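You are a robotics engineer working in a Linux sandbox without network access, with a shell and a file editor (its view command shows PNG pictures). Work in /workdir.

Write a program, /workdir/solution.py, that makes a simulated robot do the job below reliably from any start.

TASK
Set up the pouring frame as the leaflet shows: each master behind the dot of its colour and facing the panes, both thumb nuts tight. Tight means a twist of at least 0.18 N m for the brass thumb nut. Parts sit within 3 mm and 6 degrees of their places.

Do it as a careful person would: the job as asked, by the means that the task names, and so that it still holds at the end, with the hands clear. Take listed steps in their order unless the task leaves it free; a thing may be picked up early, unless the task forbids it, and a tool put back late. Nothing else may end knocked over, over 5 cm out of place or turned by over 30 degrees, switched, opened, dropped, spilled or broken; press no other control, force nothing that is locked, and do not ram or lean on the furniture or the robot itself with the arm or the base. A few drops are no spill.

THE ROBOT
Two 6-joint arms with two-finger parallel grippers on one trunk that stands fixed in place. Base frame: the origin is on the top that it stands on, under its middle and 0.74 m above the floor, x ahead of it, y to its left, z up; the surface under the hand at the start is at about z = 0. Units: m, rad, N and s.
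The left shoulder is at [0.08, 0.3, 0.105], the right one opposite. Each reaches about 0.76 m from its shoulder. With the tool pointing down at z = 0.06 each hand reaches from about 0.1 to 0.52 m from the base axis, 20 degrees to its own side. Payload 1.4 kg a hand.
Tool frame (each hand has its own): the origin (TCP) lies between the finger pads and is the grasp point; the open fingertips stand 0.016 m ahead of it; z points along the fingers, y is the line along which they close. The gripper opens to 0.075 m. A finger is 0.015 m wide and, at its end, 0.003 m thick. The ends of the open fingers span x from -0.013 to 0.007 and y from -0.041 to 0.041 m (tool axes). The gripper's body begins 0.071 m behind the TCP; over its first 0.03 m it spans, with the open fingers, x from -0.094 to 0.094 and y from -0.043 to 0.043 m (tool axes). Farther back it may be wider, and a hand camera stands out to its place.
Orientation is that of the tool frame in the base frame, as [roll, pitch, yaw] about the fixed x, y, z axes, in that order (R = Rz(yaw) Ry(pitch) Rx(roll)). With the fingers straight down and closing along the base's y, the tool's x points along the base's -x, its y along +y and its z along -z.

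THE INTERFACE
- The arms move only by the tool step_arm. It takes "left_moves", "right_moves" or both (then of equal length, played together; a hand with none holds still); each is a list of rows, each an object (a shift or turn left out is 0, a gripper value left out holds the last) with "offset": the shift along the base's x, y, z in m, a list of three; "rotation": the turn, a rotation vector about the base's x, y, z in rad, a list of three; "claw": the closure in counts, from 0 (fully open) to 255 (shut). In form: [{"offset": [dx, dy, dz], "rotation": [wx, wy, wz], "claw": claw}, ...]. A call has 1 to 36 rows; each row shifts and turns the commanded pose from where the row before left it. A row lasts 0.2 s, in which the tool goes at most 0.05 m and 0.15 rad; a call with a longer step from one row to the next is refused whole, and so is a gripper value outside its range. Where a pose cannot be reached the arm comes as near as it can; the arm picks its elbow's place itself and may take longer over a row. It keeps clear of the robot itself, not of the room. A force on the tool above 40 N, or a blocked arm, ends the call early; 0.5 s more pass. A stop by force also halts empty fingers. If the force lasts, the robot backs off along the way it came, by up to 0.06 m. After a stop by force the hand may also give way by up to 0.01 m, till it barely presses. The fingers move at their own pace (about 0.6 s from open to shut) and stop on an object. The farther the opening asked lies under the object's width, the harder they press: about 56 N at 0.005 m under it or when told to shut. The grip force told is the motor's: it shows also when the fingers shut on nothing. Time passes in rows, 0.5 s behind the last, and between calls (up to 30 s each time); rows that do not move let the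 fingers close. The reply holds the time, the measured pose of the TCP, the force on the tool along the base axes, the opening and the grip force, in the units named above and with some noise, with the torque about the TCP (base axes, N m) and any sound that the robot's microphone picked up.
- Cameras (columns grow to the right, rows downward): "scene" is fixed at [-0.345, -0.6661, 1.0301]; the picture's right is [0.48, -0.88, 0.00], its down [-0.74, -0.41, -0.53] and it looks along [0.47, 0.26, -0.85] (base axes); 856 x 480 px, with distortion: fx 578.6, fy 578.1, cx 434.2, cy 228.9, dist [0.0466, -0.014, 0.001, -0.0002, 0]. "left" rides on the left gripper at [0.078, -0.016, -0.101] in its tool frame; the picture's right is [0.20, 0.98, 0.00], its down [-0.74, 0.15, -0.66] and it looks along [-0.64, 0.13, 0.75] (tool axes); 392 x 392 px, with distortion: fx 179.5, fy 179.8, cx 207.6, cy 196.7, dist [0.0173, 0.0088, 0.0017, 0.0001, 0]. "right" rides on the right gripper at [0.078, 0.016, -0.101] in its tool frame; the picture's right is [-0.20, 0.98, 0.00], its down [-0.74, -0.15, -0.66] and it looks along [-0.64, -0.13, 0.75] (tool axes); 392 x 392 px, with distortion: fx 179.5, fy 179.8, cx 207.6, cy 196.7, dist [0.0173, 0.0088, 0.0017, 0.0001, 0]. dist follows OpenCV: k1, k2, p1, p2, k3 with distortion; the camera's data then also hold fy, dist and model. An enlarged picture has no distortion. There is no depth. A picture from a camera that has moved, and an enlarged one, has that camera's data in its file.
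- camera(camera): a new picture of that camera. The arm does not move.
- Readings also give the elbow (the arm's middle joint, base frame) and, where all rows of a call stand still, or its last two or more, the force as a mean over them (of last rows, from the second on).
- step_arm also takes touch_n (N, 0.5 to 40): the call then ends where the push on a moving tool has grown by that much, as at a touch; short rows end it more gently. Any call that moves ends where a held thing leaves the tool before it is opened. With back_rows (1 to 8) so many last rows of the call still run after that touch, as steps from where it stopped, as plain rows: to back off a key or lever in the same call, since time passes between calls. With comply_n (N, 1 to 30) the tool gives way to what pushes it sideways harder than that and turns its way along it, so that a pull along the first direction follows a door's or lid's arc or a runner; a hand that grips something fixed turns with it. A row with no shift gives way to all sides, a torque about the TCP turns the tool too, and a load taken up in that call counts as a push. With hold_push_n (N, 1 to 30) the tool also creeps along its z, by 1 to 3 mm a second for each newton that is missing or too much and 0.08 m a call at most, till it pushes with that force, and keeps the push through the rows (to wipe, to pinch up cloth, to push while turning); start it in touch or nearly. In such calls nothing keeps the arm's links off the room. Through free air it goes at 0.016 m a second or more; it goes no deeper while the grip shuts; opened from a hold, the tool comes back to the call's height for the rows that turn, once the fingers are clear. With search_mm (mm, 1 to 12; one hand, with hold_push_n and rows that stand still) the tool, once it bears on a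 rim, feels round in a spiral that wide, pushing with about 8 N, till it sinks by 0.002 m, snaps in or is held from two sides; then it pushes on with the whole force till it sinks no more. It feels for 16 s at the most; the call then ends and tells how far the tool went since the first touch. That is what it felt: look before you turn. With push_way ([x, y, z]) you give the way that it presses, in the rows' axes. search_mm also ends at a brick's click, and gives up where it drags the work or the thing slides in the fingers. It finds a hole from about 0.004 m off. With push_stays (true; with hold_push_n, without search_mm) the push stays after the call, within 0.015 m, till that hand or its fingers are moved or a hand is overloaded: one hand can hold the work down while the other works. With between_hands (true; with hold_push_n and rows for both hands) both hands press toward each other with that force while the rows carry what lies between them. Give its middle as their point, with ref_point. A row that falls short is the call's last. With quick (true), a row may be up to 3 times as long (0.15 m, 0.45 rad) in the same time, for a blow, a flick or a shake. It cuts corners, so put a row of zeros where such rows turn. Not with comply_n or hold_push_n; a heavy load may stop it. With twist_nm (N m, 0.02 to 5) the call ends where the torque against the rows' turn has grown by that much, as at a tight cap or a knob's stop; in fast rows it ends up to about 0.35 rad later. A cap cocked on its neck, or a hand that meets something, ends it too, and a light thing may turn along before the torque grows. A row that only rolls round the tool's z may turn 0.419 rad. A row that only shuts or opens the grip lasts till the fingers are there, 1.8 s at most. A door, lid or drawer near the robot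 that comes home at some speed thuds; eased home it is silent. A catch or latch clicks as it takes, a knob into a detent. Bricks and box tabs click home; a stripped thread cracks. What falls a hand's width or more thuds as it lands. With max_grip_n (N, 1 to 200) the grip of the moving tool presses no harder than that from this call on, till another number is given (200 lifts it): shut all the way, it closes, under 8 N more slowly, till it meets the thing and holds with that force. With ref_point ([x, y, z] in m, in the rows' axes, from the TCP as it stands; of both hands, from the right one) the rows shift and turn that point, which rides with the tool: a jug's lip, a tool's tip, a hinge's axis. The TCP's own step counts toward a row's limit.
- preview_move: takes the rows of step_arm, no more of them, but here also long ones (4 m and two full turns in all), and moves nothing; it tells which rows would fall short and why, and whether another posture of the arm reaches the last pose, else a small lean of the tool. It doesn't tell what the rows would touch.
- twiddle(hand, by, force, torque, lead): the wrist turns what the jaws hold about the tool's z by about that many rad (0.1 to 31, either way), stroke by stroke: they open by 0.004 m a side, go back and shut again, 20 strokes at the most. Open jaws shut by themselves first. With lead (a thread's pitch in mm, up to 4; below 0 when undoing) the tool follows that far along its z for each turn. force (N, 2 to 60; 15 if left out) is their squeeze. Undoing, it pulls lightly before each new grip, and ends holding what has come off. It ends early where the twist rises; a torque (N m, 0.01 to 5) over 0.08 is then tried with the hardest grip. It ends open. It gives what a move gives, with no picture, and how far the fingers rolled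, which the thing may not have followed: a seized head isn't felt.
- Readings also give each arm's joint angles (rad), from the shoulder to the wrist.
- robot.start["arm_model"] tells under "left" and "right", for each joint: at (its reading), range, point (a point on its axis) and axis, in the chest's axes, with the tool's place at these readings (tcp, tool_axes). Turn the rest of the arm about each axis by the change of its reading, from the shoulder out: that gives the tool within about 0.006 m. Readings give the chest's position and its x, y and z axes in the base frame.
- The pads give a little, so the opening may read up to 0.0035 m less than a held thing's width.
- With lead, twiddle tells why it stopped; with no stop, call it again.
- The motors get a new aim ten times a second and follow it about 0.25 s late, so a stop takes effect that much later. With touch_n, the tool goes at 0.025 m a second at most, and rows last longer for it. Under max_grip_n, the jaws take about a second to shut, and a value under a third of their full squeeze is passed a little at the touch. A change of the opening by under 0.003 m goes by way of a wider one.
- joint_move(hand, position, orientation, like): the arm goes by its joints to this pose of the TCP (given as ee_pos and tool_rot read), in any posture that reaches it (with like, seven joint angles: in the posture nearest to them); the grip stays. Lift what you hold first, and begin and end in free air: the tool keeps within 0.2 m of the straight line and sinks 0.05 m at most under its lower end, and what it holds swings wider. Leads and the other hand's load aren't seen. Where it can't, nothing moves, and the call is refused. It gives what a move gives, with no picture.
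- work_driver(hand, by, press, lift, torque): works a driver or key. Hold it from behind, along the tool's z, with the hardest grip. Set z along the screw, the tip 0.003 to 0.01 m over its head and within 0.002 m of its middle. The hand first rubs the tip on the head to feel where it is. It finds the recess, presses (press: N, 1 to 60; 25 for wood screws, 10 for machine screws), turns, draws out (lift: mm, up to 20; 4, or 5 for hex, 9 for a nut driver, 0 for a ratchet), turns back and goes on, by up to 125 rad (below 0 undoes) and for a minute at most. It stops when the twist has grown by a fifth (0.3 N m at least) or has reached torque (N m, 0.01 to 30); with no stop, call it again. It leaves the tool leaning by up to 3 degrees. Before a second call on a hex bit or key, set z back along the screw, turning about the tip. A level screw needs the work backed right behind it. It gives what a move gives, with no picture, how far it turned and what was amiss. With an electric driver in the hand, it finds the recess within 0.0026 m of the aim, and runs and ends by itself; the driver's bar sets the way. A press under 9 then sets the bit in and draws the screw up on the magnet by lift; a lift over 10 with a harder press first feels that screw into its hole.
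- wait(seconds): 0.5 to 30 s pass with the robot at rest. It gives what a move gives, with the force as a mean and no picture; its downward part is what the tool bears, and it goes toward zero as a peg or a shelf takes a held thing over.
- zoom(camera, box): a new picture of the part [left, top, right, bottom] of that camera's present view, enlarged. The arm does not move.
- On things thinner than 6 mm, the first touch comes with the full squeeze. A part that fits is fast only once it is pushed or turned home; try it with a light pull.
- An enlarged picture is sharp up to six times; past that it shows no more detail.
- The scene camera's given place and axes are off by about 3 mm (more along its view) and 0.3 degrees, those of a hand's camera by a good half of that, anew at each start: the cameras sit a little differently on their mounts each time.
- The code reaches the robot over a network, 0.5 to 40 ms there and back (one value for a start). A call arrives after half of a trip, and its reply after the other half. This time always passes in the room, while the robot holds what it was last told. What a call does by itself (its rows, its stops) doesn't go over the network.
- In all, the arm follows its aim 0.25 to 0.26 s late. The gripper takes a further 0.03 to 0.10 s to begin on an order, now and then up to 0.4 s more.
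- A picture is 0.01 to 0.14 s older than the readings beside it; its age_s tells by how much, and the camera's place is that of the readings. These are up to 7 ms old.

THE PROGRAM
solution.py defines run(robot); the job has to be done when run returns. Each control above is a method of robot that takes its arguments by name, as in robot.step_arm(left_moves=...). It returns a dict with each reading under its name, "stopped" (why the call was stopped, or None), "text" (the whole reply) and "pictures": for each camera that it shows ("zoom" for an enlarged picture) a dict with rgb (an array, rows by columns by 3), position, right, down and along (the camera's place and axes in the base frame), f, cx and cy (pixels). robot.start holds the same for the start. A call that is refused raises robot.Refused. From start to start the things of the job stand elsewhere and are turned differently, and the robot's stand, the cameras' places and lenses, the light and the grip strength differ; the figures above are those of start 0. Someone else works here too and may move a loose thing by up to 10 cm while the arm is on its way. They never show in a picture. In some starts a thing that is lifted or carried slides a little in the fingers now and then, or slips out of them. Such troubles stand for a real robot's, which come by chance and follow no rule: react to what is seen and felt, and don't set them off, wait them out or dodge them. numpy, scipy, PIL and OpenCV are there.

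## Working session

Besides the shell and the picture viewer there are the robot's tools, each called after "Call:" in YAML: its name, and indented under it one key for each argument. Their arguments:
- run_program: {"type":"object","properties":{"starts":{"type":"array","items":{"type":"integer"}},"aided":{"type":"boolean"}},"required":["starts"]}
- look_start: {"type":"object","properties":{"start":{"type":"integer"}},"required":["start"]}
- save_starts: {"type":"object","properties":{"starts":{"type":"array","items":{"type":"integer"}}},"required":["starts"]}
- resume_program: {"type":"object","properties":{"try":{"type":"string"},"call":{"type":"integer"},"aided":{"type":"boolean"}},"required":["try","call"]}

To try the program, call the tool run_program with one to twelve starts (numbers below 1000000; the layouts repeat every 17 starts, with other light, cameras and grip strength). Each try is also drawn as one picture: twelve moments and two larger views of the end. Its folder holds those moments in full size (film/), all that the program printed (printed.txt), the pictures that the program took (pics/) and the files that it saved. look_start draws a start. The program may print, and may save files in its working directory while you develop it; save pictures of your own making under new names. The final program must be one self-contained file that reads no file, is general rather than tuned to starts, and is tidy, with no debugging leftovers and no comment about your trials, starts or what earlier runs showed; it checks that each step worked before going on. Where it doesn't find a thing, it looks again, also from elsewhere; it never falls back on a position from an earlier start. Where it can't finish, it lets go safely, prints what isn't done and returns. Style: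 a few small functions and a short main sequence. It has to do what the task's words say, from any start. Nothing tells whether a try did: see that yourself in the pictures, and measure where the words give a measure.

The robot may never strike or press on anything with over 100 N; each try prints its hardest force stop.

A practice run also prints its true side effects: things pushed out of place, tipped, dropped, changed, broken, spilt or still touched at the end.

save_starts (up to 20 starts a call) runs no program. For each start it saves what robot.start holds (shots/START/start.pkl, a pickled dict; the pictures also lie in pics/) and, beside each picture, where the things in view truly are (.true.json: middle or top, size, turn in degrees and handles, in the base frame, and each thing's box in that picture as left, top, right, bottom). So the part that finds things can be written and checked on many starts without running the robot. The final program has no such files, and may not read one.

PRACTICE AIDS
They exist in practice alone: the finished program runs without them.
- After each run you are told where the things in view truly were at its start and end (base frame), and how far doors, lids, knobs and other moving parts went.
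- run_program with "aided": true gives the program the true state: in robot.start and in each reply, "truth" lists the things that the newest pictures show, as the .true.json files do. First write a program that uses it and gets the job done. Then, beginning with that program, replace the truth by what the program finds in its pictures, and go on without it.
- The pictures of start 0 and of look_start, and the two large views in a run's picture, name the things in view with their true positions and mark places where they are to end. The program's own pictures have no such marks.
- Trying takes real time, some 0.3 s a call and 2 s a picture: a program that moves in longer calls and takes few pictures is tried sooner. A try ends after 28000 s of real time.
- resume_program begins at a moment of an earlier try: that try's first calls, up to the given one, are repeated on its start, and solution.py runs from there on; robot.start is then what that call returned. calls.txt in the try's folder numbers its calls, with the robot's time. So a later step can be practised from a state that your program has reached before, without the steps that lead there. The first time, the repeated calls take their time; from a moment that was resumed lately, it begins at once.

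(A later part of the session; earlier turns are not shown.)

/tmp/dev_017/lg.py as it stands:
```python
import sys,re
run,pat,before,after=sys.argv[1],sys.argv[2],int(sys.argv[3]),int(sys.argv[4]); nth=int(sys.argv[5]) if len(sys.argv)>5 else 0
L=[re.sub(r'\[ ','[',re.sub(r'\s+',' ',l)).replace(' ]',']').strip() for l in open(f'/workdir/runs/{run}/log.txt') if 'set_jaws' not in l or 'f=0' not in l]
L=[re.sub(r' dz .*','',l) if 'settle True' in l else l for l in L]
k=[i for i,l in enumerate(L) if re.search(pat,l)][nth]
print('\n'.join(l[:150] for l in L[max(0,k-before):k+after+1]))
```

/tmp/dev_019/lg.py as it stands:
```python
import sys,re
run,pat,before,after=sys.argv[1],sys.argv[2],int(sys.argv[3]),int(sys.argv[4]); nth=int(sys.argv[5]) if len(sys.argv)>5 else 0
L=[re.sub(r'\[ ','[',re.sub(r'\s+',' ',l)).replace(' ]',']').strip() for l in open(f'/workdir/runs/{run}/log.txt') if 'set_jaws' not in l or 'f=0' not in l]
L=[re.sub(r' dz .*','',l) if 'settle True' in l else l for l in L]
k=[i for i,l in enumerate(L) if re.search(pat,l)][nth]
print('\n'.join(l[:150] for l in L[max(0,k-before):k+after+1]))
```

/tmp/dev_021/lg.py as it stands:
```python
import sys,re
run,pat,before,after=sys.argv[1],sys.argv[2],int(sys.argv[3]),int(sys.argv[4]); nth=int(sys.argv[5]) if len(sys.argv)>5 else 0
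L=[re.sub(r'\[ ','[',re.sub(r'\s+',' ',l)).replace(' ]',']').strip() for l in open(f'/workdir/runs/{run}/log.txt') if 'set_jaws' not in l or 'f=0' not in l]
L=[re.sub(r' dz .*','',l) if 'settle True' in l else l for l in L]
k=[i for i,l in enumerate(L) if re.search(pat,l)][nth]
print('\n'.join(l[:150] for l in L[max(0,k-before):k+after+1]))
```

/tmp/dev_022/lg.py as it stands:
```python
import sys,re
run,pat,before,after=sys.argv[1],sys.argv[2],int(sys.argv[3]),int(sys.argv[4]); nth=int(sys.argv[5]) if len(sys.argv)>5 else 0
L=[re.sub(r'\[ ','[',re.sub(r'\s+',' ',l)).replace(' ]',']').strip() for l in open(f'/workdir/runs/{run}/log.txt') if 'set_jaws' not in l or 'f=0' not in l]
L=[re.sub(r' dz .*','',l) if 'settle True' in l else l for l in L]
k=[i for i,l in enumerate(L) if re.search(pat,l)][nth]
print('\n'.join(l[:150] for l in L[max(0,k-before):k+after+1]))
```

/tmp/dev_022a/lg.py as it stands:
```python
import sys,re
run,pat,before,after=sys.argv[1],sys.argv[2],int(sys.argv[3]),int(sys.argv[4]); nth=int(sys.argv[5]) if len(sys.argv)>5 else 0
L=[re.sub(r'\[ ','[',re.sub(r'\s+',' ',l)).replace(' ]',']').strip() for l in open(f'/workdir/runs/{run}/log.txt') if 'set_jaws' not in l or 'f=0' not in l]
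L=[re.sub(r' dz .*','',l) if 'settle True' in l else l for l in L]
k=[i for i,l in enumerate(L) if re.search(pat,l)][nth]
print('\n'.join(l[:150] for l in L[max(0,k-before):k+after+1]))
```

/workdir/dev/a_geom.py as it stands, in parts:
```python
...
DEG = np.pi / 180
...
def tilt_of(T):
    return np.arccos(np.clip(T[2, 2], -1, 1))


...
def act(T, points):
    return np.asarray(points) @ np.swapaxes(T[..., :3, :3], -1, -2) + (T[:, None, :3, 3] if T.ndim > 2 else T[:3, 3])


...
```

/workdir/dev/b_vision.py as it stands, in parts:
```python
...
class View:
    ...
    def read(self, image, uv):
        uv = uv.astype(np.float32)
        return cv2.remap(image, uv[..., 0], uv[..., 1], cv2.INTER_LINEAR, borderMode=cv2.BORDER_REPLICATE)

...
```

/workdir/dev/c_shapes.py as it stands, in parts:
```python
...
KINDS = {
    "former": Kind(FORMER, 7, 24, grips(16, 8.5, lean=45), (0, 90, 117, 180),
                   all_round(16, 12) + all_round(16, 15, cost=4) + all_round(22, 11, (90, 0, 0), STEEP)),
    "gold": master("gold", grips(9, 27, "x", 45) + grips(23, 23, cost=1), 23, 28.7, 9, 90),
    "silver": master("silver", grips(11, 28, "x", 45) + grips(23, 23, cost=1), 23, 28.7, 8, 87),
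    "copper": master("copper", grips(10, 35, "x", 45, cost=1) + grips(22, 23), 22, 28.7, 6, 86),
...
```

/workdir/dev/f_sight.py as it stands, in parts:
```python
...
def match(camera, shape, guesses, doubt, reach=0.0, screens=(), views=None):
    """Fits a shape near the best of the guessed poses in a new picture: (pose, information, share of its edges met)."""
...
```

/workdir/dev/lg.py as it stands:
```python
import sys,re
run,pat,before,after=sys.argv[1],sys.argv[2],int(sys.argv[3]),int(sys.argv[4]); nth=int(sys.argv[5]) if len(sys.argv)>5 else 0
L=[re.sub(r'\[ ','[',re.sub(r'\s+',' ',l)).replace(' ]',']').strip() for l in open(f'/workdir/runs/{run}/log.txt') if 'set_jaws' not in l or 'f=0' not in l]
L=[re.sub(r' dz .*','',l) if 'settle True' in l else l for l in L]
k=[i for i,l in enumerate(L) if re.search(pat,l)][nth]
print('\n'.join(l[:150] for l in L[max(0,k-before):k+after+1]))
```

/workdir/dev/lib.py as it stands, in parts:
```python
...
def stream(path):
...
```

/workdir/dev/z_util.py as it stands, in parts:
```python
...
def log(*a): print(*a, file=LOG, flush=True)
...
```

```bash
cd /workdir; cat > dev/sm.py <<'E'
import sys,re
for run in sys.argv[1:]:
    print('#####',run); last=None; tr=None
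    for l in open(f'/workdir/runs/{run}/log.txt'):
        l=re.sub(r'\s+',' ',l).strip()
        if l.startswith('TRUTH'): tr=l; continue
        if re.match(r'!!|examine \w+ met|detour',l) or l.startswith('found') and last:
            if tr and not l.startswith('!! DEV'): print('   ',tr[6:]); tr=None
            if l!=last: print(l[:130].replace('!! ','').replace('TROUBLE ',' x '))
            last=l
E
python3 dev/sm.py 024_start0 024_start3 024_start12 024_start5 024_start14 024_start15
```

```text
##### 024_start0
DEV DROP divider [ 328. -274. 146.] t 304.2
 x the divider slipped out of the fingers in set_jaws t 306.1
    aluminium divider [0.324, -0.264, 0.013] 75 3.0
examine divider met 1 divider true-believed [ 0.53 -0.03 -0.56] tilt 75 span 27/27.1 at [63. -2. 14.] mytilt 105
found divider 1.00 (array([ 328., -270., 14.]), 105)
detour cost 42 tilt 90 at [140. -74. 3.]
    aluminium divider [0.155, -0.035, 0.003] 90 62.0
 x the fingers missed the divider in pick t 454.7
examine divider met 0
examine divider met 1 divider true-believed [-0.11 0.54 -0.54] tilt 90 span 6/7.1 at [-93. 235. 4.] mytilt 90
found divider 1.00 (array([163., -38., 4.]), 90)
detour cost 28 tilt 0 at [278. -72. 4.]
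DEV DROP divider [ 288. -202. 155.] t 894.5
    aluminium divider [0.26, -0.265, 0.046] 180 93.0
 x the divider slipped out of the fingers in set_jaws t 896.4
    aluminium divider [0.25, -0.242, 0.019] 90 -27.0
examine divider met 1 divider true-believed [-1.28 -0.36 1.19] tilt 90 span 6/6.2 at [-8. 24. 18.] mytilt 90
found divider 1.00 (array([ 255., -245., 19.]), 90)
    aluminium divider [0.25, -0.242, 0.019] 90 -27.0
 x no hand can bring the divider to its place in detour t 994.6
GAVE UP divider no hand can bring the divider to its place
DEV DROP divider [ 320. -314. 89.] t 1022.3
    aluminium divider [0.25, -0.242, 0.019] 90 -27.0
 x the divider slipped out of the fingers in set_jaws t 1024.2
    aluminium divider [0.424, -0.308, 0.01] 99 172.0
examine divider met 1 divider true-believed [-39.68 -68.15 3.9 ] tilt 90 span 6/32.3 at [31. 92. 15.] mytilt 105
found junk 0.90 (array([ 255., -245., 19.]), 90)
found divider 1.00 (array([ 290., -177., 16.]), 105)
    aluminium divider [0.424, -0.308, 0.01] 99 172.0
 x no hand can bring the divider to its place in detour t 1103.4
GAVE UP divider no hand can bring the divider to its place
DEV DROP plate [ 307. -277. 199.] t 1128.7
    aluminium divider [0.424, -0.308, 0.01] 99 172.0
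 x the plate slipped out of the fingers in set_jaws t 1130.8
    aluminium divider [0.426, -0.307, 0.003] 90 -7.0
examine plate met 1 plate true-believed [-0.41 -0.14 1.73] tilt 7 span 41/37.8 at [ 49. -16. 18.] mytilt 7
found junk 0.90 (array([ 255., -245., 19.]), 90)
found junk 0.90 (array([ 290., -177., 16.]), 105)
found plate 1.00 (array([ 314., -283., 19.]), 7)
##### 024_start3
DEV DROP divider [330. 245. 179.] t 268.5
 x the divider slipped out of the fingers in set_jaws t 270.3
    aluminium divider [0.337, 0.224, 0.003] 90 -108.0
examine divider met 0
examine divider met 1 divider true-believed [-1.52 -0.35 -4.73] tilt 90 span 6/15.5 at [ -6. 160. 8.] mytilt 97
found divider 1.00 (array([340., 235., 8.]), 97)
 x no hand can bring the divider to its place in detour t 497.7
GAVE UP divider no hand can bring the divider to its place
DEV DROP divider [349. 72. 136.] t 522.0
 x the divider slipped out of the fingers in set_jaws t 523.8
    aluminium divider [0.334, 0.119, 0.019] 90 -119.0
examine divider met 1 divider true-believed [-1.22 2.03 3.74] tilt 90 span 6/7.3 at [-1. 53. 15.] mytilt 91
found junk 0.90 (array([340., 235., 8.]), 97)
found divider 1.00 (array([340., 127., 15.]), 91)
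    aluminium divider [0.334, 0.119, 0.019] 90 -119.0
 x no hand can bring the divider to its place in detour t 611.9
GAVE UP divider no hand can bring the divider to its place
DEV DROP divider [308. 35. 105.] t 639.5
    aluminium divider [0.334, 0.119, 0.019] 90 -119.0
 x the divider slipped out of the fingers in set_jaws t 641.3
    aluminium divider [0.334, 0.119, 0.019] 90 146.0
examine divider met 0
    aluminium divider [0.334, 0.119, 0.019] 90 146.0
examine divider met 1 divider true-believed [-0.29 0.42 -2.47] tilt 90 span 6/11.5 at [-2. 55. 21.] mytilt 94
    aluminium divider [0.334, 0.119, 0.019] 90 146.0
found divider 1.00 (array([339., 128., 22.]), 94)
found junk 0.90 (array([340., 235., 8.]), 97)
found junk 0.00 None
    aluminium divider [0.334, 0.119, 0.019] 90 146.0
detour cost 44 tilt 90 at [112. 110. 3.]
    aluminium divider [0.131, 0.078, 0.003] 90 -50.0
detour cost 25 tilt 0 at [357. 275. 4.]
DEV DROP plate [399. 65. 161.] t 1453.9
    aluminium divider [0.327, 0.015, 0.046] 180 86.0
 x the plate slipped out of the fingers in set_jaws t 1455.9
    aluminium divider [0.327, 0.015, 0.046] 180 86.0
found junk 0.90 (array([340., 235., 8.]), 97)
found junk 0.00 None
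found plate 0.91 (array([422., 58., 5.]), 0)
##### 024_start12
DEV DROP divider [264. 175. 51.] t 262.4
 x the divider slipped out of the fingers in set_jaws t 264.2
found divider 0.91 (array([266., 176., 55.]), 0)
DEV DROP divider [227. 200. 56.] t 420.1
 x the divider slipped out of the fingers in set_jaws t 422.2
found divider 0.80 (array([230., 202., 55.]), 0)
DEV DROP divider [309. 235. 145.] t 561.0
 x the divider slipped out of the fingers in set_jaws t 562.9
    aluminium divider [0.254, 0.226, 0.015] 72 -122.0
examine divider met 1 divider true-believed [-1.06 1.16 0.89] tilt 72 span 31/29.0 at [-103. 93. 14.] mytilt 107
found divider 1.00 (array([256., 227., 15.]), 107)
detour cost 48 tilt 90 at [181. 116. 3.]
    aluminium divider [0.161, 0.079, 0.003] 90 64.0
detour cost 54 tilt 90 at [111. -94. 3.]
    aluminium divider [0.2, 0.041, 0.003] 90 147.0
 x the divider is not where it was seen in pick t 673.9
    aluminium divider [0.222, 0.021, 0.003] 90 140.0
examine divider met 1 divider true-believed [-1.64 3.16 0.88] tilt 90 span 6/6.4 at [-138. -114. 2.] mytilt 90
found divider 1.00 (array([223., 21., 3.]), 90)
detour cost 26 tilt 0 at [166. 237. 4.]
    aluminium divider [0.221, 0.023, 0.003] 90 51.0
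 x the divider board is not where it was seen in watch_load t 762.9
    aluminium divider [0.222, 0.025, 0.003] 90 -126.0
found divider board 1.00 (array([210., 209., 7.]), 0)
found divider 0.80 (array([222., 23., 4.]), 90)
 x the fingers missed the divider in pick t 868.1
examine divider met 1 divider true-believed [-0.79 0.7 0.25] tilt 90 span 6/7.6 at [-139. -107. 3.] mytilt 90
found divider board 1.00 (array([210., 209., 7.]), 0)
found divider 1.00 (array([224., 27., 4.]), 90)
 x the fingers missed the divider in pick t 969.3
examine divider met 0
examine divider met 1 divider true-believed [-1.71 1.15 -0.08] tilt 90 span 6/8.3 at [-138. -108. 3.] mytilt 89
found divider board 1.00 (array([210., 209., 7.]), 0)
found divider 1.00 (array([225., 26., 4.]), 89)
 x the fingers missed the divider in pick t 1095.5
GAVE UP divider the fingers missed the divider
DEV DROP plate [455. 144. 131.] t 1127.0
 x the plate slipped out of the fingers in set_jaws t 1129.1
found divider board 1.00 (array([210., 209., 7.]), 0)
found junk 0.90 None
found plate 0.97 (array([455., 144., 5.]), 0)
##### 024_start5
    brass sprue former [0.161, 0.124, 0.01] 115 -175.0
 x the former is not where it was seen in pick t 292.2
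    brass sprue former [0.148, 0.149, 0.008] 90 -175.0
examine former met 1 former true-believed [-0.86 -0.4 1.25] tilt 90 span 22/15.9 at [-137. 108. 7.] mytilt 90
found former 1.00 (array([153., 148., 8.]), 90)
 x the fingers missed the former in pick t 373.3
examine former met 1 former true-believed [-0.87 -0.66 1.25] tilt 90 span 22/15.9 at [-137. 109. 7.] mytilt 90
found former 1.00 (array([153., 149., 8.]), 90)
 x the fingers missed the former in pick t 444.0
examine former met 1 former true-believed [-0.65 -1.33 1.26] tilt 90 span 22/15.9 at [-138. 109. 7.] mytilt 90
found former 1.00 (array([153., 149., 8.]), 90)
 x the fingers missed the former in pick t 526.5
examine former met 1 former true-believed [-0.97 -0.69 1.28] tilt 90 span 22/15.9 at [-137. 109. 7.] mytilt 90
found former 1.00 (array([153., 149., 8.]), 90)
DEV DROP divider [307. 1. 129.] t 965.7
    brass sprue former [0.291, 0.071, 0.022] 14 25.0
 x the divider slipped out of the fingers in set_jaws t 967.6
    aluminium divider [0.364, -0.008, 0.012] 103 2.0
examine divider met 1 divider true-believed [1.56 0.52 0.77] tilt 103 span 24/23.9 at [ 71. -57. 11.] mytilt 103
found divider 1.00 (array([365., -14., 12.]), 103)
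detour cost 174 tilt 90 at [172. -55. 3.]
    aluminium divider [0.161, -0.014, 0.003] 90 126.0
detour cost 25 tilt 0 at [ 90. -89. -0.]
DEV DROP divider [314. 223. 120.] t 1219.5
    aluminium divider [0.161, -0.015, 0.003] 90 -150.0
 x the divider slipped out of the fingers in set_jaws t 1221.3
    aluminium divider [0.104, 0.278, 0.003] 90 81.0
examine divider met 0
found divider 0.80 (array([ 91., -90., 39.]), 0)
found divider 0.00 None
##### 024_start14
DEV DROP plate [457. 202. 117.] t 328.4
 x the plate slipped out of the fingers in set_jaws t 330.5
found plate 1.00 (array([454., 204., 5.]), 0)
 x the nut does not come tight on the plate in tighten t 762.3
UNDO 0.18 0.326448647583301
UNDO 0.24 0.4921374563566489
UNDO 0.3 None
UNDO 0.18 0.21623202431808444
UNDO 0.24 1.1351306236156147
UNDO 0.3 None
##### 024_start15
UNDO 0.18 0.1941102971818652
UNDO 0.24 0.8638931668150167
UNDO 0.3 None
UNDO 0.18 0.10486410373496419
UNDO 0.24 0.6153831435123244
UNDO 0.3 None
```

```bash
cd /workdir; python3 dev/lg.py 024_start5 'TRUTH' 8 8; echo ...; python3 dev/lg.py 024_start5 'fingers missed' 9 0 | grep -v TRUTH; python3 dev/lg.py 024_start5 'fingers missed' 9 0 1| grep -v TRUTH;  python3 dev/lg.py 024_start5 'fingers missed' 9 0 2| grep -v TRUTH; echo; python3 dev/lg.py 024_start14 'does not come tight' 12 22
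```

```text
settle True t=261 miss [0.1 0. -0.2 -0.2 0.1 -0.5]
push lag [0.94 0.12 3.91] on frame [1.15 -24.73 13.6]
push lag [0.78 -0.13 5.36] on frame [1.04 -24.93 10.29]
push lag [0.68 -0.23 5.36] on frame [0.93 -25.02 10.29]
#79 right FRAME met 0.85 [0.1 0.3 -0.2 -0.6 -0.2 0.6] at [291. 43. 18.]
#80 right FORMER met 0.96 [0.1 0.4 -0.7 0. -0.4 0.1] at [293. 18. 20.]
confirm former true-believed [0.02 -0.44 -0.15] tilt 0 span 22/22.0 at [0. -25. 20.] mytilt 0.4
== former [0.18 0.05 0.] left lean 0 w 16 at [0. 0. 13.] t 267.0
TRUTH brass sprue former [0.161, 0.124, 0.01] 115 -175.0
#81 left FORMER met 0.13 [0. 0. 0. 10.3 14.4 0.] at [186. 68. 11.]
!! TROUBLE the former is not where it was seen in pick t 292.2
TRUTH brass sprue former [0.148, 0.149, 0.008] 90 -175.0
#82 left FORMER met 0.36 [-0.2 0. -0.1 0.6 1.5 -0.3] at [154. 152. 11.]
#83 left FORMER met 0.36 [1.4 -0.6 0.8 -0.3 1.8 2.6] at [153. 152. 8.]
#84 left FORMER met 0.44 tilt 50 at [156. 149. 20.]
#85 left FORMER met 0.84 tilt 89 at [152. 148. 7.]
#86 left FORMER met 0.58 tilt 116 at [153. 148. 10.]
...
NOTE {'left hand out of reach, approached as far as the arm can': "row 1 (row 1: the arm would meet the robot's body; short by 0.011 m and 0.0 rad)"}
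NOTE {'left hand out of reach, approached as far as the arm can': "row 1 (row 1: the arm would meet the robot's body; short by 0.011 m and 0.0 rad)"}
NOTE {'left hand out of reach, approached as far as the arm can': "row 1 (row 1: the arm would meet the robot's body; short by 0.011 m and 0.0 rad)"}
NOTE {'left hand out of reach, approached as far as the arm can': "row 1 (row 1: the arm would meet the robot's body; short by 0.011 m and 0.0 rad)"}
NOTE {'left hand out of reach, approached as far as the arm can': "row 1 (row 1: the arm would meet the robot's body; short by 0.011 m and 0.0 rad)"}
NOTE {'left hand out of reach, approached as far as the arm can': "row 1 (row 1: the arm would meet the robot's body; short by 0.011 m and 0.0 rad)"}
NOTE {'left hand out of reach, approached as far as the arm can': "row 1 (row 1: the arm would meet the robot's body; short by 0.011 m and 0.0 rad)"}
NOTE {'left hand out of reach, approached as far as the arm can': "row 1 (row 1: the arm would meet the robot's body; short by 0.011 m and 0.0 rad)"}
settle False t=362 miss [0. 0.5 -0.1 -0.6 0.5 52.2] dz +52.2 +52.2 +52.2 +52.2 +52.2 +52.2 +52.2 +52.2 +52.2 +52.2
!! TROUBLE the fingers missed the former in pick t 373.3
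NOTE {'left hand out of reach, approached as far as the arm can': "row 1 (row 1: the arm would meet the robot's body; short by 0.011 m and 0.0 rad)"}
NOTE {'left hand out of reach, approached as far as the arm can': "row 1 (row 1: the arm would meet the robot's body; short by 0.011 m and 0.0 rad)"}
NOTE {'left hand out of reach, approached as far as the arm can': "row 1 (row 1: the arm would meet the robot's body; short by 0.011 m and 0.0 rad)"}
NOTE {'left hand out of reach, approached as far as the arm can': "row 1 (row 1: the arm would meet the robot's body; short by 0.011 m and 0.0 rad)"}
NOTE {'left hand out of reach, approached as far as the arm can': "row 1 (row 1: the arm would meet the robot's body; short by 0.01 m and 0.0 rad)"}
NOTE {'left hand out of reach, approached as far as the arm can': "row 1 (row 1: the arm would meet the robot's body; short by 0.01 m and 0.0 rad)"}
NOTE {'left hand out of reach, approached as far as the arm can': "row 1 (row 1: the arm would meet the robot's body; short by 0.011 m and 0.0 rad)"}
NOTE {'left hand out of reach, approached as far as the arm can': "row 1 (row 1: the arm would meet the robot's body; short by 0.01 m and 0.0 rad)"}
settle False t=433 miss [-0.2 0.4 0.1 0.4 0.7 49.7] dz +49.8 +49.8 +49.8 +49.8 +49.8 +49.8 +49.7 +49.7 +49.7 +49.7
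!! TROUBLE the fingers missed the former in pick t 444.0
NOTE {'left hand out of reach, approached as far as the arm can': "row 1 (row 1: the arm would meet the robot's body; short by 0.011 m and 0.0 rad)"}
NOTE {'left hand out of reach, approached as far as the arm can': "row 1 (row 1: the arm would meet the robot's body; short by 0.011 m and 0.0 rad)"}
NOTE {'left hand out of reach, approached as far as the arm can': "row 1 (row 1: the arm would meet the robot's body; short by 0.012 m and 0.0 rad)"}
NOTE {'left hand out of reach, approached as far as the arm can': "row 1 (row 1: the arm would meet the robot's body; short by 0.011 m and 0.0 rad)"}
NOTE {'left hand out of reach, approached as far as the arm can': "row 1 (row 1: the arm would meet the robot's body; short by 0.011 m and 0.0 rad)"}
NOTE {'left hand out of reach, approached as far as the arm can': "row 1 (row 1: the arm would meet the robot's body; short by 0.011 m and 0.0 rad)"}
NOTE {'left hand out of reach, approached as far as the arm can': "row 1 (row 1: the arm would meet the robot's body; short by 0.011 m and 0.0 rad)"}
settle False t=510 miss [0.1 0.4 0. 0.2 0.6 84.6] dz +84.7 +84.7 +84.7 +84.7 +84.6 +84.6 +84.6 +84.6 +84.6 +84.6
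NOTE {'left hand out of reach, approached as far as the arm can': 'row 15 (row 15: joint 4 at its end (1 is at the shoulder); short by 0.007 m and 0.0
!! TROUBLE the fingers missed the former in pick t 526.5

NOTE {'stopped in row 9 (left hand)': 'the torque grew by the amount asked; the commanded pose is now the measured one'}
twist {'twist_nm': 0.22} False [-0.05, 0.05, -0.02]
stroke left n=13 lean 0 ended 28 t 752.5
#153 left FRAME met 0.89 [0.2 -0.1 -0.3 -0. 0.1 -0.7] at [329. 166. 17.]
settle True t=754 miss [0. -0.1 -0.1 -0.2 -0.5 -0.3]
set_jaws 0.0 -> 24.6 f=51
STOP stopped in row 7 (left hand): the torque grew by the amount asked; the commanded pose is now the measured one
NOTE {'stopped in row 7 (left hand)': 'the torque grew by the amount asked; the commanded pose is now the measured one'}
twist {'twist_nm': 0.28} False [-0.02, 0.28, -0.04]
stroke left n=13 lean 0 ended 5 t 759.8
#154 left NUT met 0.87 [-1. -0.3 -0.1 -0.3 0.3 1.] at [337. 274. 106.]
height_error 1.0 nut true-believed [0.19 0.07 -1.5] tilt 0 span 16/16.1 at [-0. 109. 106.]
!! TROUBLE the nut does not come tight on the plate in tighten t 762.3
look_again t 764.0
== tighten
#155 left FRAME met 0.99 [0.1 0.6 0.3 -0.5 0.2 0.4] at [328. 166. 18.]
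settle True t=777 miss [0. -0.1 -0.1 0.6 0. -0.4]
#156 left FRAME met 0.98 [0.2 0.5 0.3 0.4 0.9 0.9] at [329. 166. 18.]
settle True t=778 miss [0.1 -0.2 -0.2 -0.1 -0.1 1.4]
set_jaws 0.0 -> 24.8 f=51
STOP stopped in row 3 (left hand): the torque grew by the amount asked; the commanded pose is now the measured one
NOTE {'stopped in row 3 (left hand)': 'the torque grew by the amount asked; the commanded pose is now the measured one'}
twist {'twist_nm': 0.22} False [-0.26, 0.01, -0.08]
stroke left n=9 lean 0 ended 1 t 781.8
#157 left FRAME met 0.97 [0.1 0.4 0.5 1.4 1.1 0.5] at [330. 167. 18.]
settle True t=783 miss [-0.1 -0.3 -0.3 -0.2 -0.1 0.5]
set_jaws 0.0 -> 24.9 f=51
STOP stopped in row 4 (left hand): the torque grew by the amount asked; the commanded pose is now the measured one
NOTE {'stopped in row 4 (left hand)': 'the torque grew by the amount asked; the commanded pose is now the measured one'}
twist {'twist_nm': 0.28} False [0.06, -0.01, -0.07]
stroke left n=9 lean 0 ended 0 t 786.8
#158 left NUT met 0.84 [0.1 -0.6 0.1 -0.4 -0.2 -2.1] at [337. 274. 104.]
height_error -2.1 nut true-believed [0.19 0.07 -1.5] tilt 0 span 16/16.1 at [-0. 109. 106.]
settle True t=802 miss [-0.4 0. 0. 0.4 0.2 0.5]
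#159 left FRAME met 0.98 [0.1 -0.5 0.6 2.4 1.1 2.6] at [331. 167. 20.]
```

```bash
cd /workdir; python3 dev/sm.py 024_start8 024_start4 024_start11 024_start9 024_start16 | grep -v junk
```

```text
##### 024_start8
DEV DROP former [307. 154. 128.] t 337.9
 x the former slipped out of the fingers in set_jaws t 339.8
    brass sprue former [0.294, 0.15, 0.024] 90 -48.0
examine former met 1 former true-believed [ 0.29 -0.07 0.36] tilt 90 span 21/15.9 at [-27. -28. 24.] mytilt 90
found former 1.00 (array([281., 149., 24.]), 90)
DEV DROP former [341. 72. 184.] t 472.8
    brass sprue former [0.289, 0.155, 0.024] 91 -44.0
 x the former slipped out of the fingers in set_jaws t 474.7
    brass sprue former [0.385, -0.014, 0.008] 90 -111.0
examine former met 1 former true-believed [ 0.48 -0.92 2.67] tilt 90 span 22/15.8 at [ 69. -188. 5.] mytilt 90
    brass sprue former [0.385, -0.014, 0.008] 90 -111.0
found former 1.00 (array([371., -15., 8.]), 90)
    brass sprue former [0.385, -0.014, 0.008] 90 -111.0
detour cost 40 tilt 90 at [164. 43. 8.]
    brass sprue former [0.29, 0.215, 0.024] 90 122.0
 x the former is not where it was seen in pick t 738.6
examine former met 1 former true-believed [-1.12 0.06 0.69] tilt 90 span 20/15.9 at [-32. 37. 23.] mytilt 90
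found former 1.00 (array([277., 213., 24.]), 90)
    brass sprue former [0.291, 0.213, 0.024] 90 122.0
 x there is no room for the hand at the former in fit_next t 842.3
    brass sprue former [0.292, 0.217, 0.024] 90 122.0
found former 0.80 (array([277., 212., 24.]), 90)
DEV DROP nut [ 321. -300. 85.] t 991.3
    brass sprue former [0.292, 0.216, 0.024] 90 122.0
 x the nut slipped out of the fingers in set_jaws t 993.2
found nut 0.98 (array([ 229., -191., 8.]), 0)
DEV DROP nut [264. -88. 188.] t 1069.7
 x the nut slipped out of the fingers in set_jaws t 1071.6
found nut 0.94 (array([227., -38., 8.]), 0)
found nut 0.98 (array([ 229., -191., 8.]), 0)
 x the nut is not where it was seen in pick t 1147.1
found nut 0.00 None
 x a nut is not found in fit_next t 1235.6
GAVE UP nut a nut is not found
##### 024_start4
    brass sprue former [0.098, 0.076, 0.01] 113 -103.0
 x the former is not where it was seen in pick t 251.6
    brass sprue former [0.075, 0.054, 0.008] 90 -90.0
examine former met 1 former true-believed [-1.32 2.24 0.01] tilt 90 span 22/16.0 at [-258. -148. 8.] mytilt 90
found former 1.00 (array([83., 54., 8.]), 90)
detour cost 39 tilt 90 at [182. -54. 8.]
DEV DROP gold [348. 62. 166.] t 672.8
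    brass sprue former [0.179, -0.065, 0.008] 90 19.0
 x the gold slipped out of the fingers in set_jaws t 675.0
    gold band master [0.358, 0.04, 0.016] 124 121.0
examine gold met 1 gold true-believed [0.08 0.22 0.88] tilt 124 span 42/28.4 at [ 24. -136. 15.] mytilt 123
found gold 1.00 (array([367., 37., 12.]), 123)
 x no hand can bring the gold to its place in detour t 843.4
GAVE UP gold no hand can bring the gold to its place
DEV DROP copper [373. 115. 146.] t 879.4
 x the copper slipped out of the fingers in set_jaws t 881.3
    copper stone master [0.376, 0.136, 0.02] 86 -9.0
examine copper met 0
examine copper met 1 copper true-believed [-1.56 -0.95 4.42] tilt 86 span 17/16.0 at [ 35. -37. 16.] mytilt 78
found copper 1.00 (array([384., 148., 17.]), 78)
 x no hand can bring the copper to its place in detour t 1127.5
GAVE UP copper no hand can bring the copper to its place
DEV DROP teal [366. -6. 202.] t 1173.2
 x the teal slipped out of the fingers in set_jaws t 1175.6
    teal heart master [0.352, -0.035, 0.003] 90 29.0
examine teal met 1 teal true-believed [-2.13 0.56 -7.31] tilt 90 span 6/19.4 at [ 27. -211. 10.] mytilt 113
found teal 1.00 (array([365., -41., 7.]), 113)
 x no hand can bring the teal to its place in detour t 1225.4
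GAVE UP teal no hand can bring the teal to its place
##### 024_start11
DEV DROP silver [392. 114. 156.] t 482.6
 x the silver slipped out of the fingers in set_jaws t 484.5
    silver signet master [0.354, 0.119, 0.02] 85 110.0
examine silver met 0
examine silver met 1 silver true-believed [-0.35 0.44 4.89] tilt 85 span 15/10.7 at [ 4. -54. 15.] mytilt 91
found silver 1.00 (array([343., 119., 15.]), 91)
 x no hand can bring the silver to its place in detour t 663.1
GAVE UP silver no hand can bring the silver to its place
DEV DROP gold [303. 14. 113.] t 690.6
 x the gold slipped out of the fingers in set_jaws t 692.5
    gold band master [0.271, 0.077, 0.004] 90 175.0
examine gold met 1 gold true-believed [-0.17 -2.62 -0.28] tilt 90 span 9/9.4 at [-83. -85. 4.] mytilt 89
found gold 1.00 (array([267., 73., 5.]), 89)
detour cost 30 tilt 0 at [300. 1. 4.]
DEV DROP teal [341. 29. 206.] t 1047.0
    gold band master [0.269, 0.078, 0.005] 90 175.0
 x the teal slipped out of the fingers in set_jaws t 1049.2
    teal heart master [0.064, -0.065, 0.003] 90 -18.0
examine teal met 1 teal true-believed [ 2.44 -3.71 1.42] tilt 90 span 6/6.4 at [-304. -208. 2.] mytilt 89
found teal 1.00 (array([ 58., -73., 3.]), 89)
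 x no hand can bring the teal to its place in detour t 1185.0
GAVE UP teal no hand can bring the teal to its place
##### 024_start9
DEV DROP silver [ 342. -275. 128.] t 403.4
 x the silver slipped out of the fingers in set_jaws t 405.2
    silver signet master [0.225, -0.371, 0.018] 85 -69.0
examine silver met 0
found silver 0.00 None
 x a silver is not found in fit_next t 611.6
GAVE UP silver a silver is not found
DEV DROP copper [ 355. -207. 156.] t 691.0
 x the copper slipped out of the fingers in set_jaws t 692.8
    copper stone master [0.314, -0.205, 0.004] 86 -71.0
examine copper met 1 copper true-believed [-1.07 0.59 1.32] tilt 86 span 17/10.4 at [ -49. -186. 3.] mytilt 86
found copper 1.00 (array([ 314., -207., 3.]), 86)
detour cost 41 tilt 86 at [130. -94. 2.]
DEV DROP teal [ 348. -218. 138.] t 934.0
    copper stone master [0.145, -0.095, 0.004] 86 101.0
 x the teal slipped out of the fingers in set_jaws t 936.1
    teal heart master [0.221, -0.265, 0.022] 70 11.0
examine teal met 1 teal true-believed [-0.23 0.88 0.23] tilt 70 span 38/25.1 at [-146. -242. 22.] mytilt 71
found teal 1.00 (array([ 238., -264., 25.]), 71)
detour cost 6 tilt 0 at [ 266. -381. 7.]
##### 024_start16
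 x the fingers missed the former in pick t 444.2
found former 0.99 (array([ 149., -304., 11.]), 0)
DEV DROP silver [370. 228. 180.] t 550.1
    brass sprue former [0.137, -0.304, 0.011] 15 144.0
 x the silver slipped out of the fingers in set_jaws t 551.9
    silver signet master [0.108, 0.402, 0.004] 85 52.0
examine silver met 0
found silver 0.00 None
 x a silver is not found in fit_next t 984.1
GAVE UP silver a silver is not found
DEV DROP gold [276. 134. 114.] t 1023.4
 x the gold slipped out of the fingers in set_jaws t 1025.2
    gold band master [0.227, 0.109, 0.004] 90 -51.0
examine gold met 1 gold true-believed [ 0.35 -1.61 -1.04] tilt 90 span 9/9.0 at [-74. -57. 5.] mytilt 90
found gold 1.00 (array([225., 119., 5.]), 90)
detour cost 43 tilt 90 at [ 86. 151. 4.]
DEV DROP copper [320. 116. 154.] t 1295.2
    gold band master [0.126, 0.153, 0.005] 90 -89.0
 x the copper slipped out of the fingers in set_jaws t 1297.7
    copper stone master [0.3, 0.13, 0.028] 108 -137.0
examine copper met 1 copper true-believed [-0.23 2.24 0.71] tilt 108 span 37/20.6 at [ -3. -31. 27.] mytilt 106
found copper 1.00 (array([287., 143., 25.]), 106)
detour cost 40 tilt 86 at [ 270. -105. 2.]
```

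```bash
cd /workdir; for r in runs/02[234]_*; do n=$(grep -c "robot's body" $r/log.txt); m=$(grep "out of reach" $r/log.txt | grep -vc "robot's body"); echo -n "${r#runs/}:$n/$m "; done; echo; grep -h "out of reach" runs/02[234]_*/log.txt | sed -E 's/.*\(row [0-9]+: //; s/; short.*//' | sort | uniq -c | sort -rn | head; grep -n "robot's body" runs/024_start5/calls.txt | head -3 | cut -c1-400; sed -n '200,203p' runs/024_start5/calls.txt | cut -c1-300; grep "^== former" runs/024_start5/log.txt
```

```text
022_start1:0/1 022_start10:0/1 022_start11:0/1 022_start4:0/1 022_start6:0/1 022_start60:0/1 022_start63:0/1 022_start65:0/1 022_start66:0/1 022_start68:0/1 022_start7:0/1 022_start71:0/2 023_start1:0/1 023_start10:0/1 023_start11:0/1 023_start4:0/1 023_start6:0/1 023_start60:0/1 023_start63:0/1 023_start65:0/1 023_start66:0/1 023_start68:0/1 023_start7:0/1 023_start71:0/3 024_start0:0/1 024_start11:0/1 024_start12:0/1 024_start14:0/1 024_start15:0/1 024_start16:31/1 024_start3:0/2 024_start4:0/1 024_start5:90/4 024_start8:0/1 024_start9:0/1 
    121 the arm would meet the robot's body
     42 joint 4 at its end (1 is at the shoulder)
200 380.4 s zoom
201 383.6 s step_arm
202 383.6 s zoom
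203 391.1 s step_arm
== former [ 0.33 -0.32  0.  ] right lean 7 w 16 at [ 0.  0. 14.] t 217.4
== former [0.18 0.05 0.  ] left lean 0 w 16 at [ 0.  0. 13.] t 267.0
== former [0.15 0.14 0.01] left lean 52 w 16 at [ 5.  0. 13.] t 334.3
== former [0.15 0.14 0.01] left lean 52 w 16 at [ 5.  0. 13.] t 404.8
== former [0.15 0.14 0.01] left lean 45 w 16 at [ 6.  0. 14.] t 482.2
== former [0.15 0.14 0.01] left lean 67 w 16 at [ 5.  0. 12.] t 557.2
== former [0.29 0.07 0.01] right lean 23 w 16 at [ 0.  0. 15.] t 613.5
== former [0.45 0.01 0.  ] left lean 15 w 16 at [ 0.  0. 14.] t 656.6
== former [ 0.48 -0.33  0.  ] right lean 7 w 16 at [ 0.  0. 14.] t 716.3
```

```bash
cd /workdir; for k in 0 1 2; do python3 dev/lg.py 024_start12 'fingers missed' 30 0 $k | grep -v TRUTH | uniq | sed -n '/^==/,$p' | cut -c1-170 | awk '!s[substr($0,1,100)]++'; done; python3 dev/lg.py 024_start0 'fingers missed' 30 0 | grep -v TRUTH | sed -n '/^==/,$p' | awk '!s[substr($0,1,100)]++'; python3 dev/lg.py 024_start16 'fingers missed' 30 0 | grep -v TRUTH | tac | sed '/^==/q' | tac | awk '!s[substr($0,1,100)]++'
```

```text
== divider [0.24 0.06 0.] left lean 67 w 24 at [3. 0. 71.] t 835.2
#649 left DIVIDER met 0.89 [0.3 -3.8 1.4 1.3 0.3 -3.3] at [224. 26. 3.]
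settle True t=854 miss [0.2 0.2 -0.2 0.2 0.7 -0.9]
#650 left DIVIDER met 0.84 [0.2 0. 0.8 -0.4 -0.2 -0.6] at [225. 26. 2.]
settle True t=857 miss [-0.3 -0. 0. -0.1 -0.3 0.3]
settle False t=864 miss [-0.7 0.1 0.1 0.4 -1.9 3.8] dz +5.1 +5.1 +4.9 +4.7 +4.6 +4.4 +4.5 +4.4 +4.2 +3.8
!! TROUBLE the fingers missed the divider in pick t 868.1
== divider [0.2 -0.01 0.] left lean 67 w 24 at [4. 0. 68.] t 932.7
#745 left DIVIDER met 0.78 [0.3 -1.7 -0.2 3. -0.7 -1.] at [224. 25. 2.]
settle True t=955 miss [-0. 0.2 -0. 0.7 -0.3 0.5]
#746 left DIVIDER met 0.81 [-0.2 2.6 1. 1.3 1.3 -0.5] at [222. 26. -1.]
settle True t=958 miss [-0. -0.2 -0.1 0.2 0.4 -0.6]
settle False t=966 miss [0.1 0.4 0.1 0.5 -1.3 4.7] dz +6.1 +5.8 +5.6 +5.2 +5.1 +5.1 +5.0 +4.9 +4.9 +4.7
!! TROUBLE the fingers missed the divider in pick t 969.3
== divider [0.2 -0.01 0.] left lean 67 w 24 at [4. 0. 68.] t 1055.1
#764 left DIVIDER met 0.80 [-0.3 -2.5 -0.4 3.8 0.3 -0.3] at [224. 26. 2.]
settle True t=1082 miss [-0.2 -0.1 -0.2 -0.4 0.5 -0.7]
#765 left DIVIDER met 0.90 [0.3 3.7 0.8 0. 1.6 -1.3] at [222. 26. -0.]
settle True t=1085 miss [0.1 -0.1 -0.1 -0.5 0.4 0.5]
settle False t=1092 miss [-0. 0.9 0.1 -0.1 -1. 3.8] dz +5.3 +5.1 +4.8 +4.7 +4.4 +4.1 +4.1 +3.9 +3.8 +3.8
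!! TROUBLE the fingers missed the divider in pick t 1095.5
== divider [0.29 -0.28 0.02] right lean 90 w 24 at [3. 0. 40.] t 370.0
#91 right DIVIDER met 0.75 [0.1 -0.7 -0.6 3.1 -0.1 -1.] at [326. -270. 11.]
settle True t=379 miss [-0. -0. -0. 0.7 0.6 -0.4]
#92 right DIVIDER met 0.75 [-0.2 -0.5 -1.1 0.3 -0.1 0.8] at [327. -270. 11.]
settle True t=380 miss [-0.3 -0.1 0.3 0.4 -0.6 -0.6]
settle True t=384 miss [0.1 0.1 -0.3 -0.6 0.1 -0.8]
set_jaws 0.0 -> 22.9 f=56
#93 right DIVIDER met 0.78 [0.1 -0.7 -2.5 0.5 0.7 -0.4] at [327. -268. 51.]
locate_load divider true-believed [0.12 -0.53 2.07] tilt 74 span 29/25.3 at [63. -3. 51.]
put_in None [139.84 -73.56 2.75]
#94 right DIVIDER met 0.89 [-0.3 -3.2 -1.8 5.6 -0.5 -2.1] at [158. -41. 43.]
locate_load divider true-believed [0.88 -0.05 -0.73] tilt 89 span 9/8.5 at [-96. 231. 43.]
settle True t=401 miss [0. -0.1 0.2 -0.2 0.4 0.8]
#95 right DIVIDER met 0.93 [-0.4 -3.3 -1.6 6.1 -0.7 -2.3] at [160. -39. 13.]
locate_load divider true-believed [2.24 0.68 -2.] tilt 91 span 7/5.6 at [-94. 233. 13.]
settle True t=408 miss [-0.1 -0.4 -0.1 0. 1. 2.3]
push lag [0.04 0.75 8.52] on frame [-116.3 201.11 7.24]
#96 right DIVIDER met 0.84 [0.8 -0.7 -1. 2.7 -0.5 0.9] at [160. -38. 5.]
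confirm divider true-believed [1.3 0.65 -1.9] tilt 90 span 6/6.9 at [-94. 235. 5.] mytilt 90.7
== divider [0.14 -0.07 0.01] left lean 67 w 24 at [3. 0. 71.] t 412.4
#97 left DIVIDER met 0.90 [0.3 -3.5 1.4 -0.4 0.4 -0.4] at [160. -38. 2.]
settle True t=440 miss [0.1 -0.1 0.4 0.7 -0.4 0.]
#98 left DIVIDER met 0.92 [0.3 0.3 0.8 -1. 1.7 1.] at [162. -38. 1.]
settle True t=444 miss [-0.2 0.1 -0.4 0.5 -0.3 -0.2]
settle False t=451 miss [0.3 0.5 0. 0.8 -0.7 3.4] dz +4.0 +4.0 +3.8 +3.8 +3.6 +3.6 +3.5 +3.5 +3.5 +3.4
!! TROUBLE the fingers missed the divider in pick t 454.7
NOTE {'right hand out of reach, approached as far as the arm can': "row 1 (row 1: the arm would meet the robot's body; short by 0.012 m and 0.017 rad)
settle False t=428 miss [0.7 -0.6 -0.3 1.3 -0.4 23.8] dz +23.8 +23.8 +23.8 +23.8 +23.8 +23.8 +23.8 +23.8 +23.8 +23.8
#101 right FORMER met 0.99 [-0.3 0.3 -0.3 0.1 -0.1 1.5] at [150. -304. 13.]
settle False t=435 miss [0.8 -0.5 -0.6 1. -0.3 23.9] dz +23.9 +23.9 +23.9 +23.9 +23.9 +23.9 +23.9 +23.9 +23.9 +23.9
settle False t=442 miss [0.8 -0.5 -0.6 0.9 -0.4 44.1] dz +44.1 +44.1 +44.1 +44.1 +44.1 +44.1 +44.1 +44.1 +44.1 +44.1
NOTE {'right hand out of reach, approached as far as the arm can': "row 3 (row 3: the arm would meet the robot's body; short by 0.007 m and 0.0 rad)"}
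!! TROUBLE the fingers missed the former in pick t 444.2
```

```bash
cd /workdir; grep -n -A12 "^== divider \[0.24 0.06" runs/024_start12/log.txt | cut -c1-150 | head -30; python3 dev/mm.py 4 0.9 024_start12 649 650 746 765; cat dev/mm.py | head -20
```

```text
808:== divider [0.24 0.06 0.  ] left lean 67 w 24 at [ 3.  0. 71.] t 835.2
809-  set_jaws 38.0 -> 38.1 f=0
810-   #649 left DIVIDER met 0.89 [ 0.3 -3.8  1.4  1.3  0.3 -3.3] at [224.  26.   3.]
811-  settle True t=854 miss [ 0.2  0.2 -0.2  0.2  0.7 -0.9] dz +1.8 -0.7 -1.0 -1.2 -1.2 -1.3 -0.8 -0.9 -0.9 -0.9
812-   #650 left DIVIDER met 0.84 [ 0.2  0.   0.8 -0.4 -0.2 -0.6] at [225.  26.   2.]
813-  settle True t=857 miss [-0.3 -0.   0.  -0.1 -0.3  0.3] dz -0.3 -0.2 -0.3 +0.3
814-  settle False t=864 miss [-0.7  0.1  0.1  0.4 -1.9  3.8] dz +5.1 +5.1 +4.9 +4.7 +4.6 +4.4 +4.5 +4.4 +4.2 +3.8
815-  set_jaws 38.0 -> 37.9 f=0
816-!! TROUBLE the fingers missed the divider in pick t 868.1
817-   #651 left DIVIDER met 0.15 tilt 0 at [316. -70.  56.]
818-   #652 left DIVIDER met 0.49 tilt 87 at [286. -58.  21.]
819-   #653 left DIVIDER met 0.47 tilt 109 at [285. -49.  33.]
820-   #654 left DIVIDER met 0.66 tilt 43 at [279. -37.  41.]
import sys,cv2,glob
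from mont import mont
ims=[]
for n in sys.argv[3:]:
    if '_' in n: d=glob.glob(f'/workdir/runs/{n}')[0]; continue
    im=cv2.imread(f'{d}/m{int(n):03d}.jpg'); im=cv2.resize(im,None,fx=392/im.shape[0],fy=392/im.shape[0]); c=(im.shape[1]-392)//2; im=im[:,c:c+392].copy(); cv2.putText(im,d.split('start')[1]+':'+n,(3,14),0,.5,(0,0,255),1); ims.append(im)
mont(ims,int(sys.argv[1]),scale=float(sys.argv[2]))
```

View /workdir/dev/v/a.jpg

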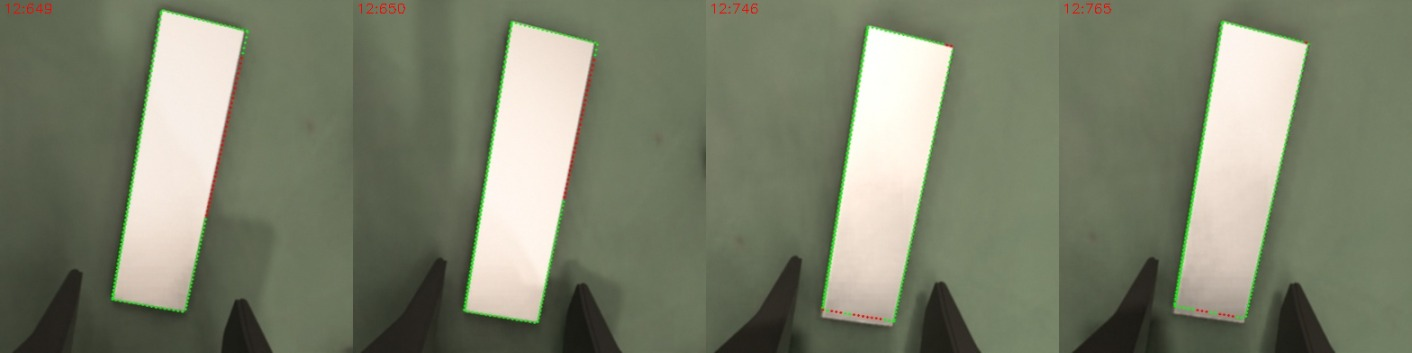

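```bash
cd /workdir; cat > dev/ex0.py <<'E'
# collects the four views of each examine, with the truth
exec(open('/workdir/dev/lib.py').read())
import re
cases=[]
for d in sorted(glob.glob('runs/024_*')):
    L=open(d+'/log.txt').read().split('\n'); want={}; tr={}
    for i,l in enumerate(L):
        m=re.match(r'\s+TRUTH (.*) (\[.*\]) (\d+) (\S+)',l)
        if m: tr[m[1]]=(eval(m[2]),int(m[3]))
        if re.match(r'\s+examine t',l): ns=[]
        m=re.match(r'\s+#(\d+) ',l)
        if m and 'ns' in dir(): ns.append(int(m[1]))
        m=re.match(r'\s+examine (\w+) met (\d)',l)
        if m:
            t=[v for k,v in tr.items() if m[1] in k]
            c=dict(run=d[5:],name=m[1],ok=int(m[2]),ns=ns[:4],truth=t[0] if t else None,recs=[]); cases.append(c)
            for n in ns[:4]: want[n]=c
    for r in stream(d+'/matches.pkl'):
        if r['n'] in want: want[r['n']]['recs'].append(r)
pickle.dump(cases,open('/tmp/ex.pkl','wb'))
for k,c in enumerate(cases):
    sh=KINDS[c['name']].shape; g=c['recs'][0]['guess'][0]
    print(k,c['run'][9:],c['name'],c['ok'],'true',(np.array(c['truth'][0])*1e3).round(),c['truth'][1],'| in',(act(g,sh.middle)*1e3).round(),'%.0f'%(tilt_of(g)/DEG),'|',' '.join('%.2f/z%.0f/t%.0f'%(r['met'],act(r['T'],sh.middle)[2]*1e3,tilt_of(r['T'])/DEG) for r in c['recs']))
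E
python3 dev/ex0.py
```

```text
0 0 divider 1 true [ 324. -264.   13.] 75 | in [ 328. -270.   12.] 105 | 0.95/z13/t105 0.93/z12/t104 0.96/z12/t105 0.97/z13/t105
1 0 divider 0 true [155. -35.   3.] 90 | in [370. -44.   4.] 91 | 0.00/z9/t91 0.00/z6/t95 0.00/z4/t91 0.87/z4/t94
2 0 divider 0 true [155. -35.   3.] 90 | in [ 294. -401.   33.] 115 | 0.08/z39/t116 0.13/z35/t119 0.03/z37/t117 0.24/z33/t115
3 0 divider 0 true [155. -35.   3.] 90 | in [374. -43.  13.] 105 | 0.55/z10/t110 0.75/z11/t107 0.62/z5/t107 0.15/z1/t105
4 0 divider 0 true [155. -35.   3.] 90 | in [162. -36.  -4.] 93 | 0.78/z-17/t92 0.27/z-12/t83 0.28/z-9/t89 0.79/z-16/t92
5 0 divider 1 true [155. -35.   3.] 90 | in [157. -32.  -1.] 88 | 0.86/z0/t89 0.86/z1/t91 0.81/z2/t90 0.87/z2/t90
6 0 divider 1 true [ 250. -242.   19.] 90 | in [ 254. -246.   16.] 91 | 0.96/z18/t90 0.99/z17/t89 0.96/z17/t90 0.95/z19/t90
7 0 divider 1 true [ 424. -308.   10.] 99 | in [ 289. -186.   22.] 112 | 0.35/z20/t97 0.81/z24/t110 0.36/z17/t108 0.70/z13/t105Traceback (most recent call last):
  File "/workdir/dev/ex0.py", line 23, in <module>
    print(k,c['run'][9:],c['name'],c['ok'],'true',(np.array(c['truth'][0])*1e3).round(),c['truth'][1],'| in',(act(g,sh.middle)*1e3).round(),'%.0f'%(tilt_of(g)/DEG),'|',' '.join('%.2f/z%.0f/t%.0f'%(r['met'],act(r['T'],sh.middle)[2]*1e3,tilt_of(r['T'])/DEG) for r in c['recs']))
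                                                            ~~~~~~~~~~^^^
TypeError: 'NoneType' object is not subscriptable
```

```bash
cd /workdir; sed -i "s/truth=t\[0\] if t else None/truth=t[0] if t else ([0,0,0],0)/" dev/ex0.py; python3 dev/ex0.py | tail -n +9 | sed 's/\. / /g; s/  */ /g'
```

```text
8 0 plate 1 true [0 0 0.] 0 | in [ 313 -282 19.] 8 | 0.91/z20/t8 0.88/z19/t11 0.84/z18/t8 0.99/z20/t7
9 11 silver 0 true [354 119 20.] 85 | in [343 120 18.] 86 | 0.63/z18/t80 0.66/z16/t105 0.64/z15/t104 0.49/z17/t100
10 11 silver 1 true [354 119 20.] 85 | in [343 121 19.] 85 | 0.74/z16/t91 0.81/z16/t90 0.75/z15/t91 0.50/z17/t91
11 11 gold 1 true [271 77 4.] 90 | in [266 73 7.] 90 | 0.91/z7/t90 0.69/z5/t81 0.83/z5/t87 0.93/z5/t89Traceback (most recent call last):
  File "/workdir/dev/ex0.py", line 22, in <module>
    sh=KINDS[c['name']].shape; g=c['recs'][0]['guess'][0]
                                 ~~~~~~~~~^^^
IndexError: list index out of range
```

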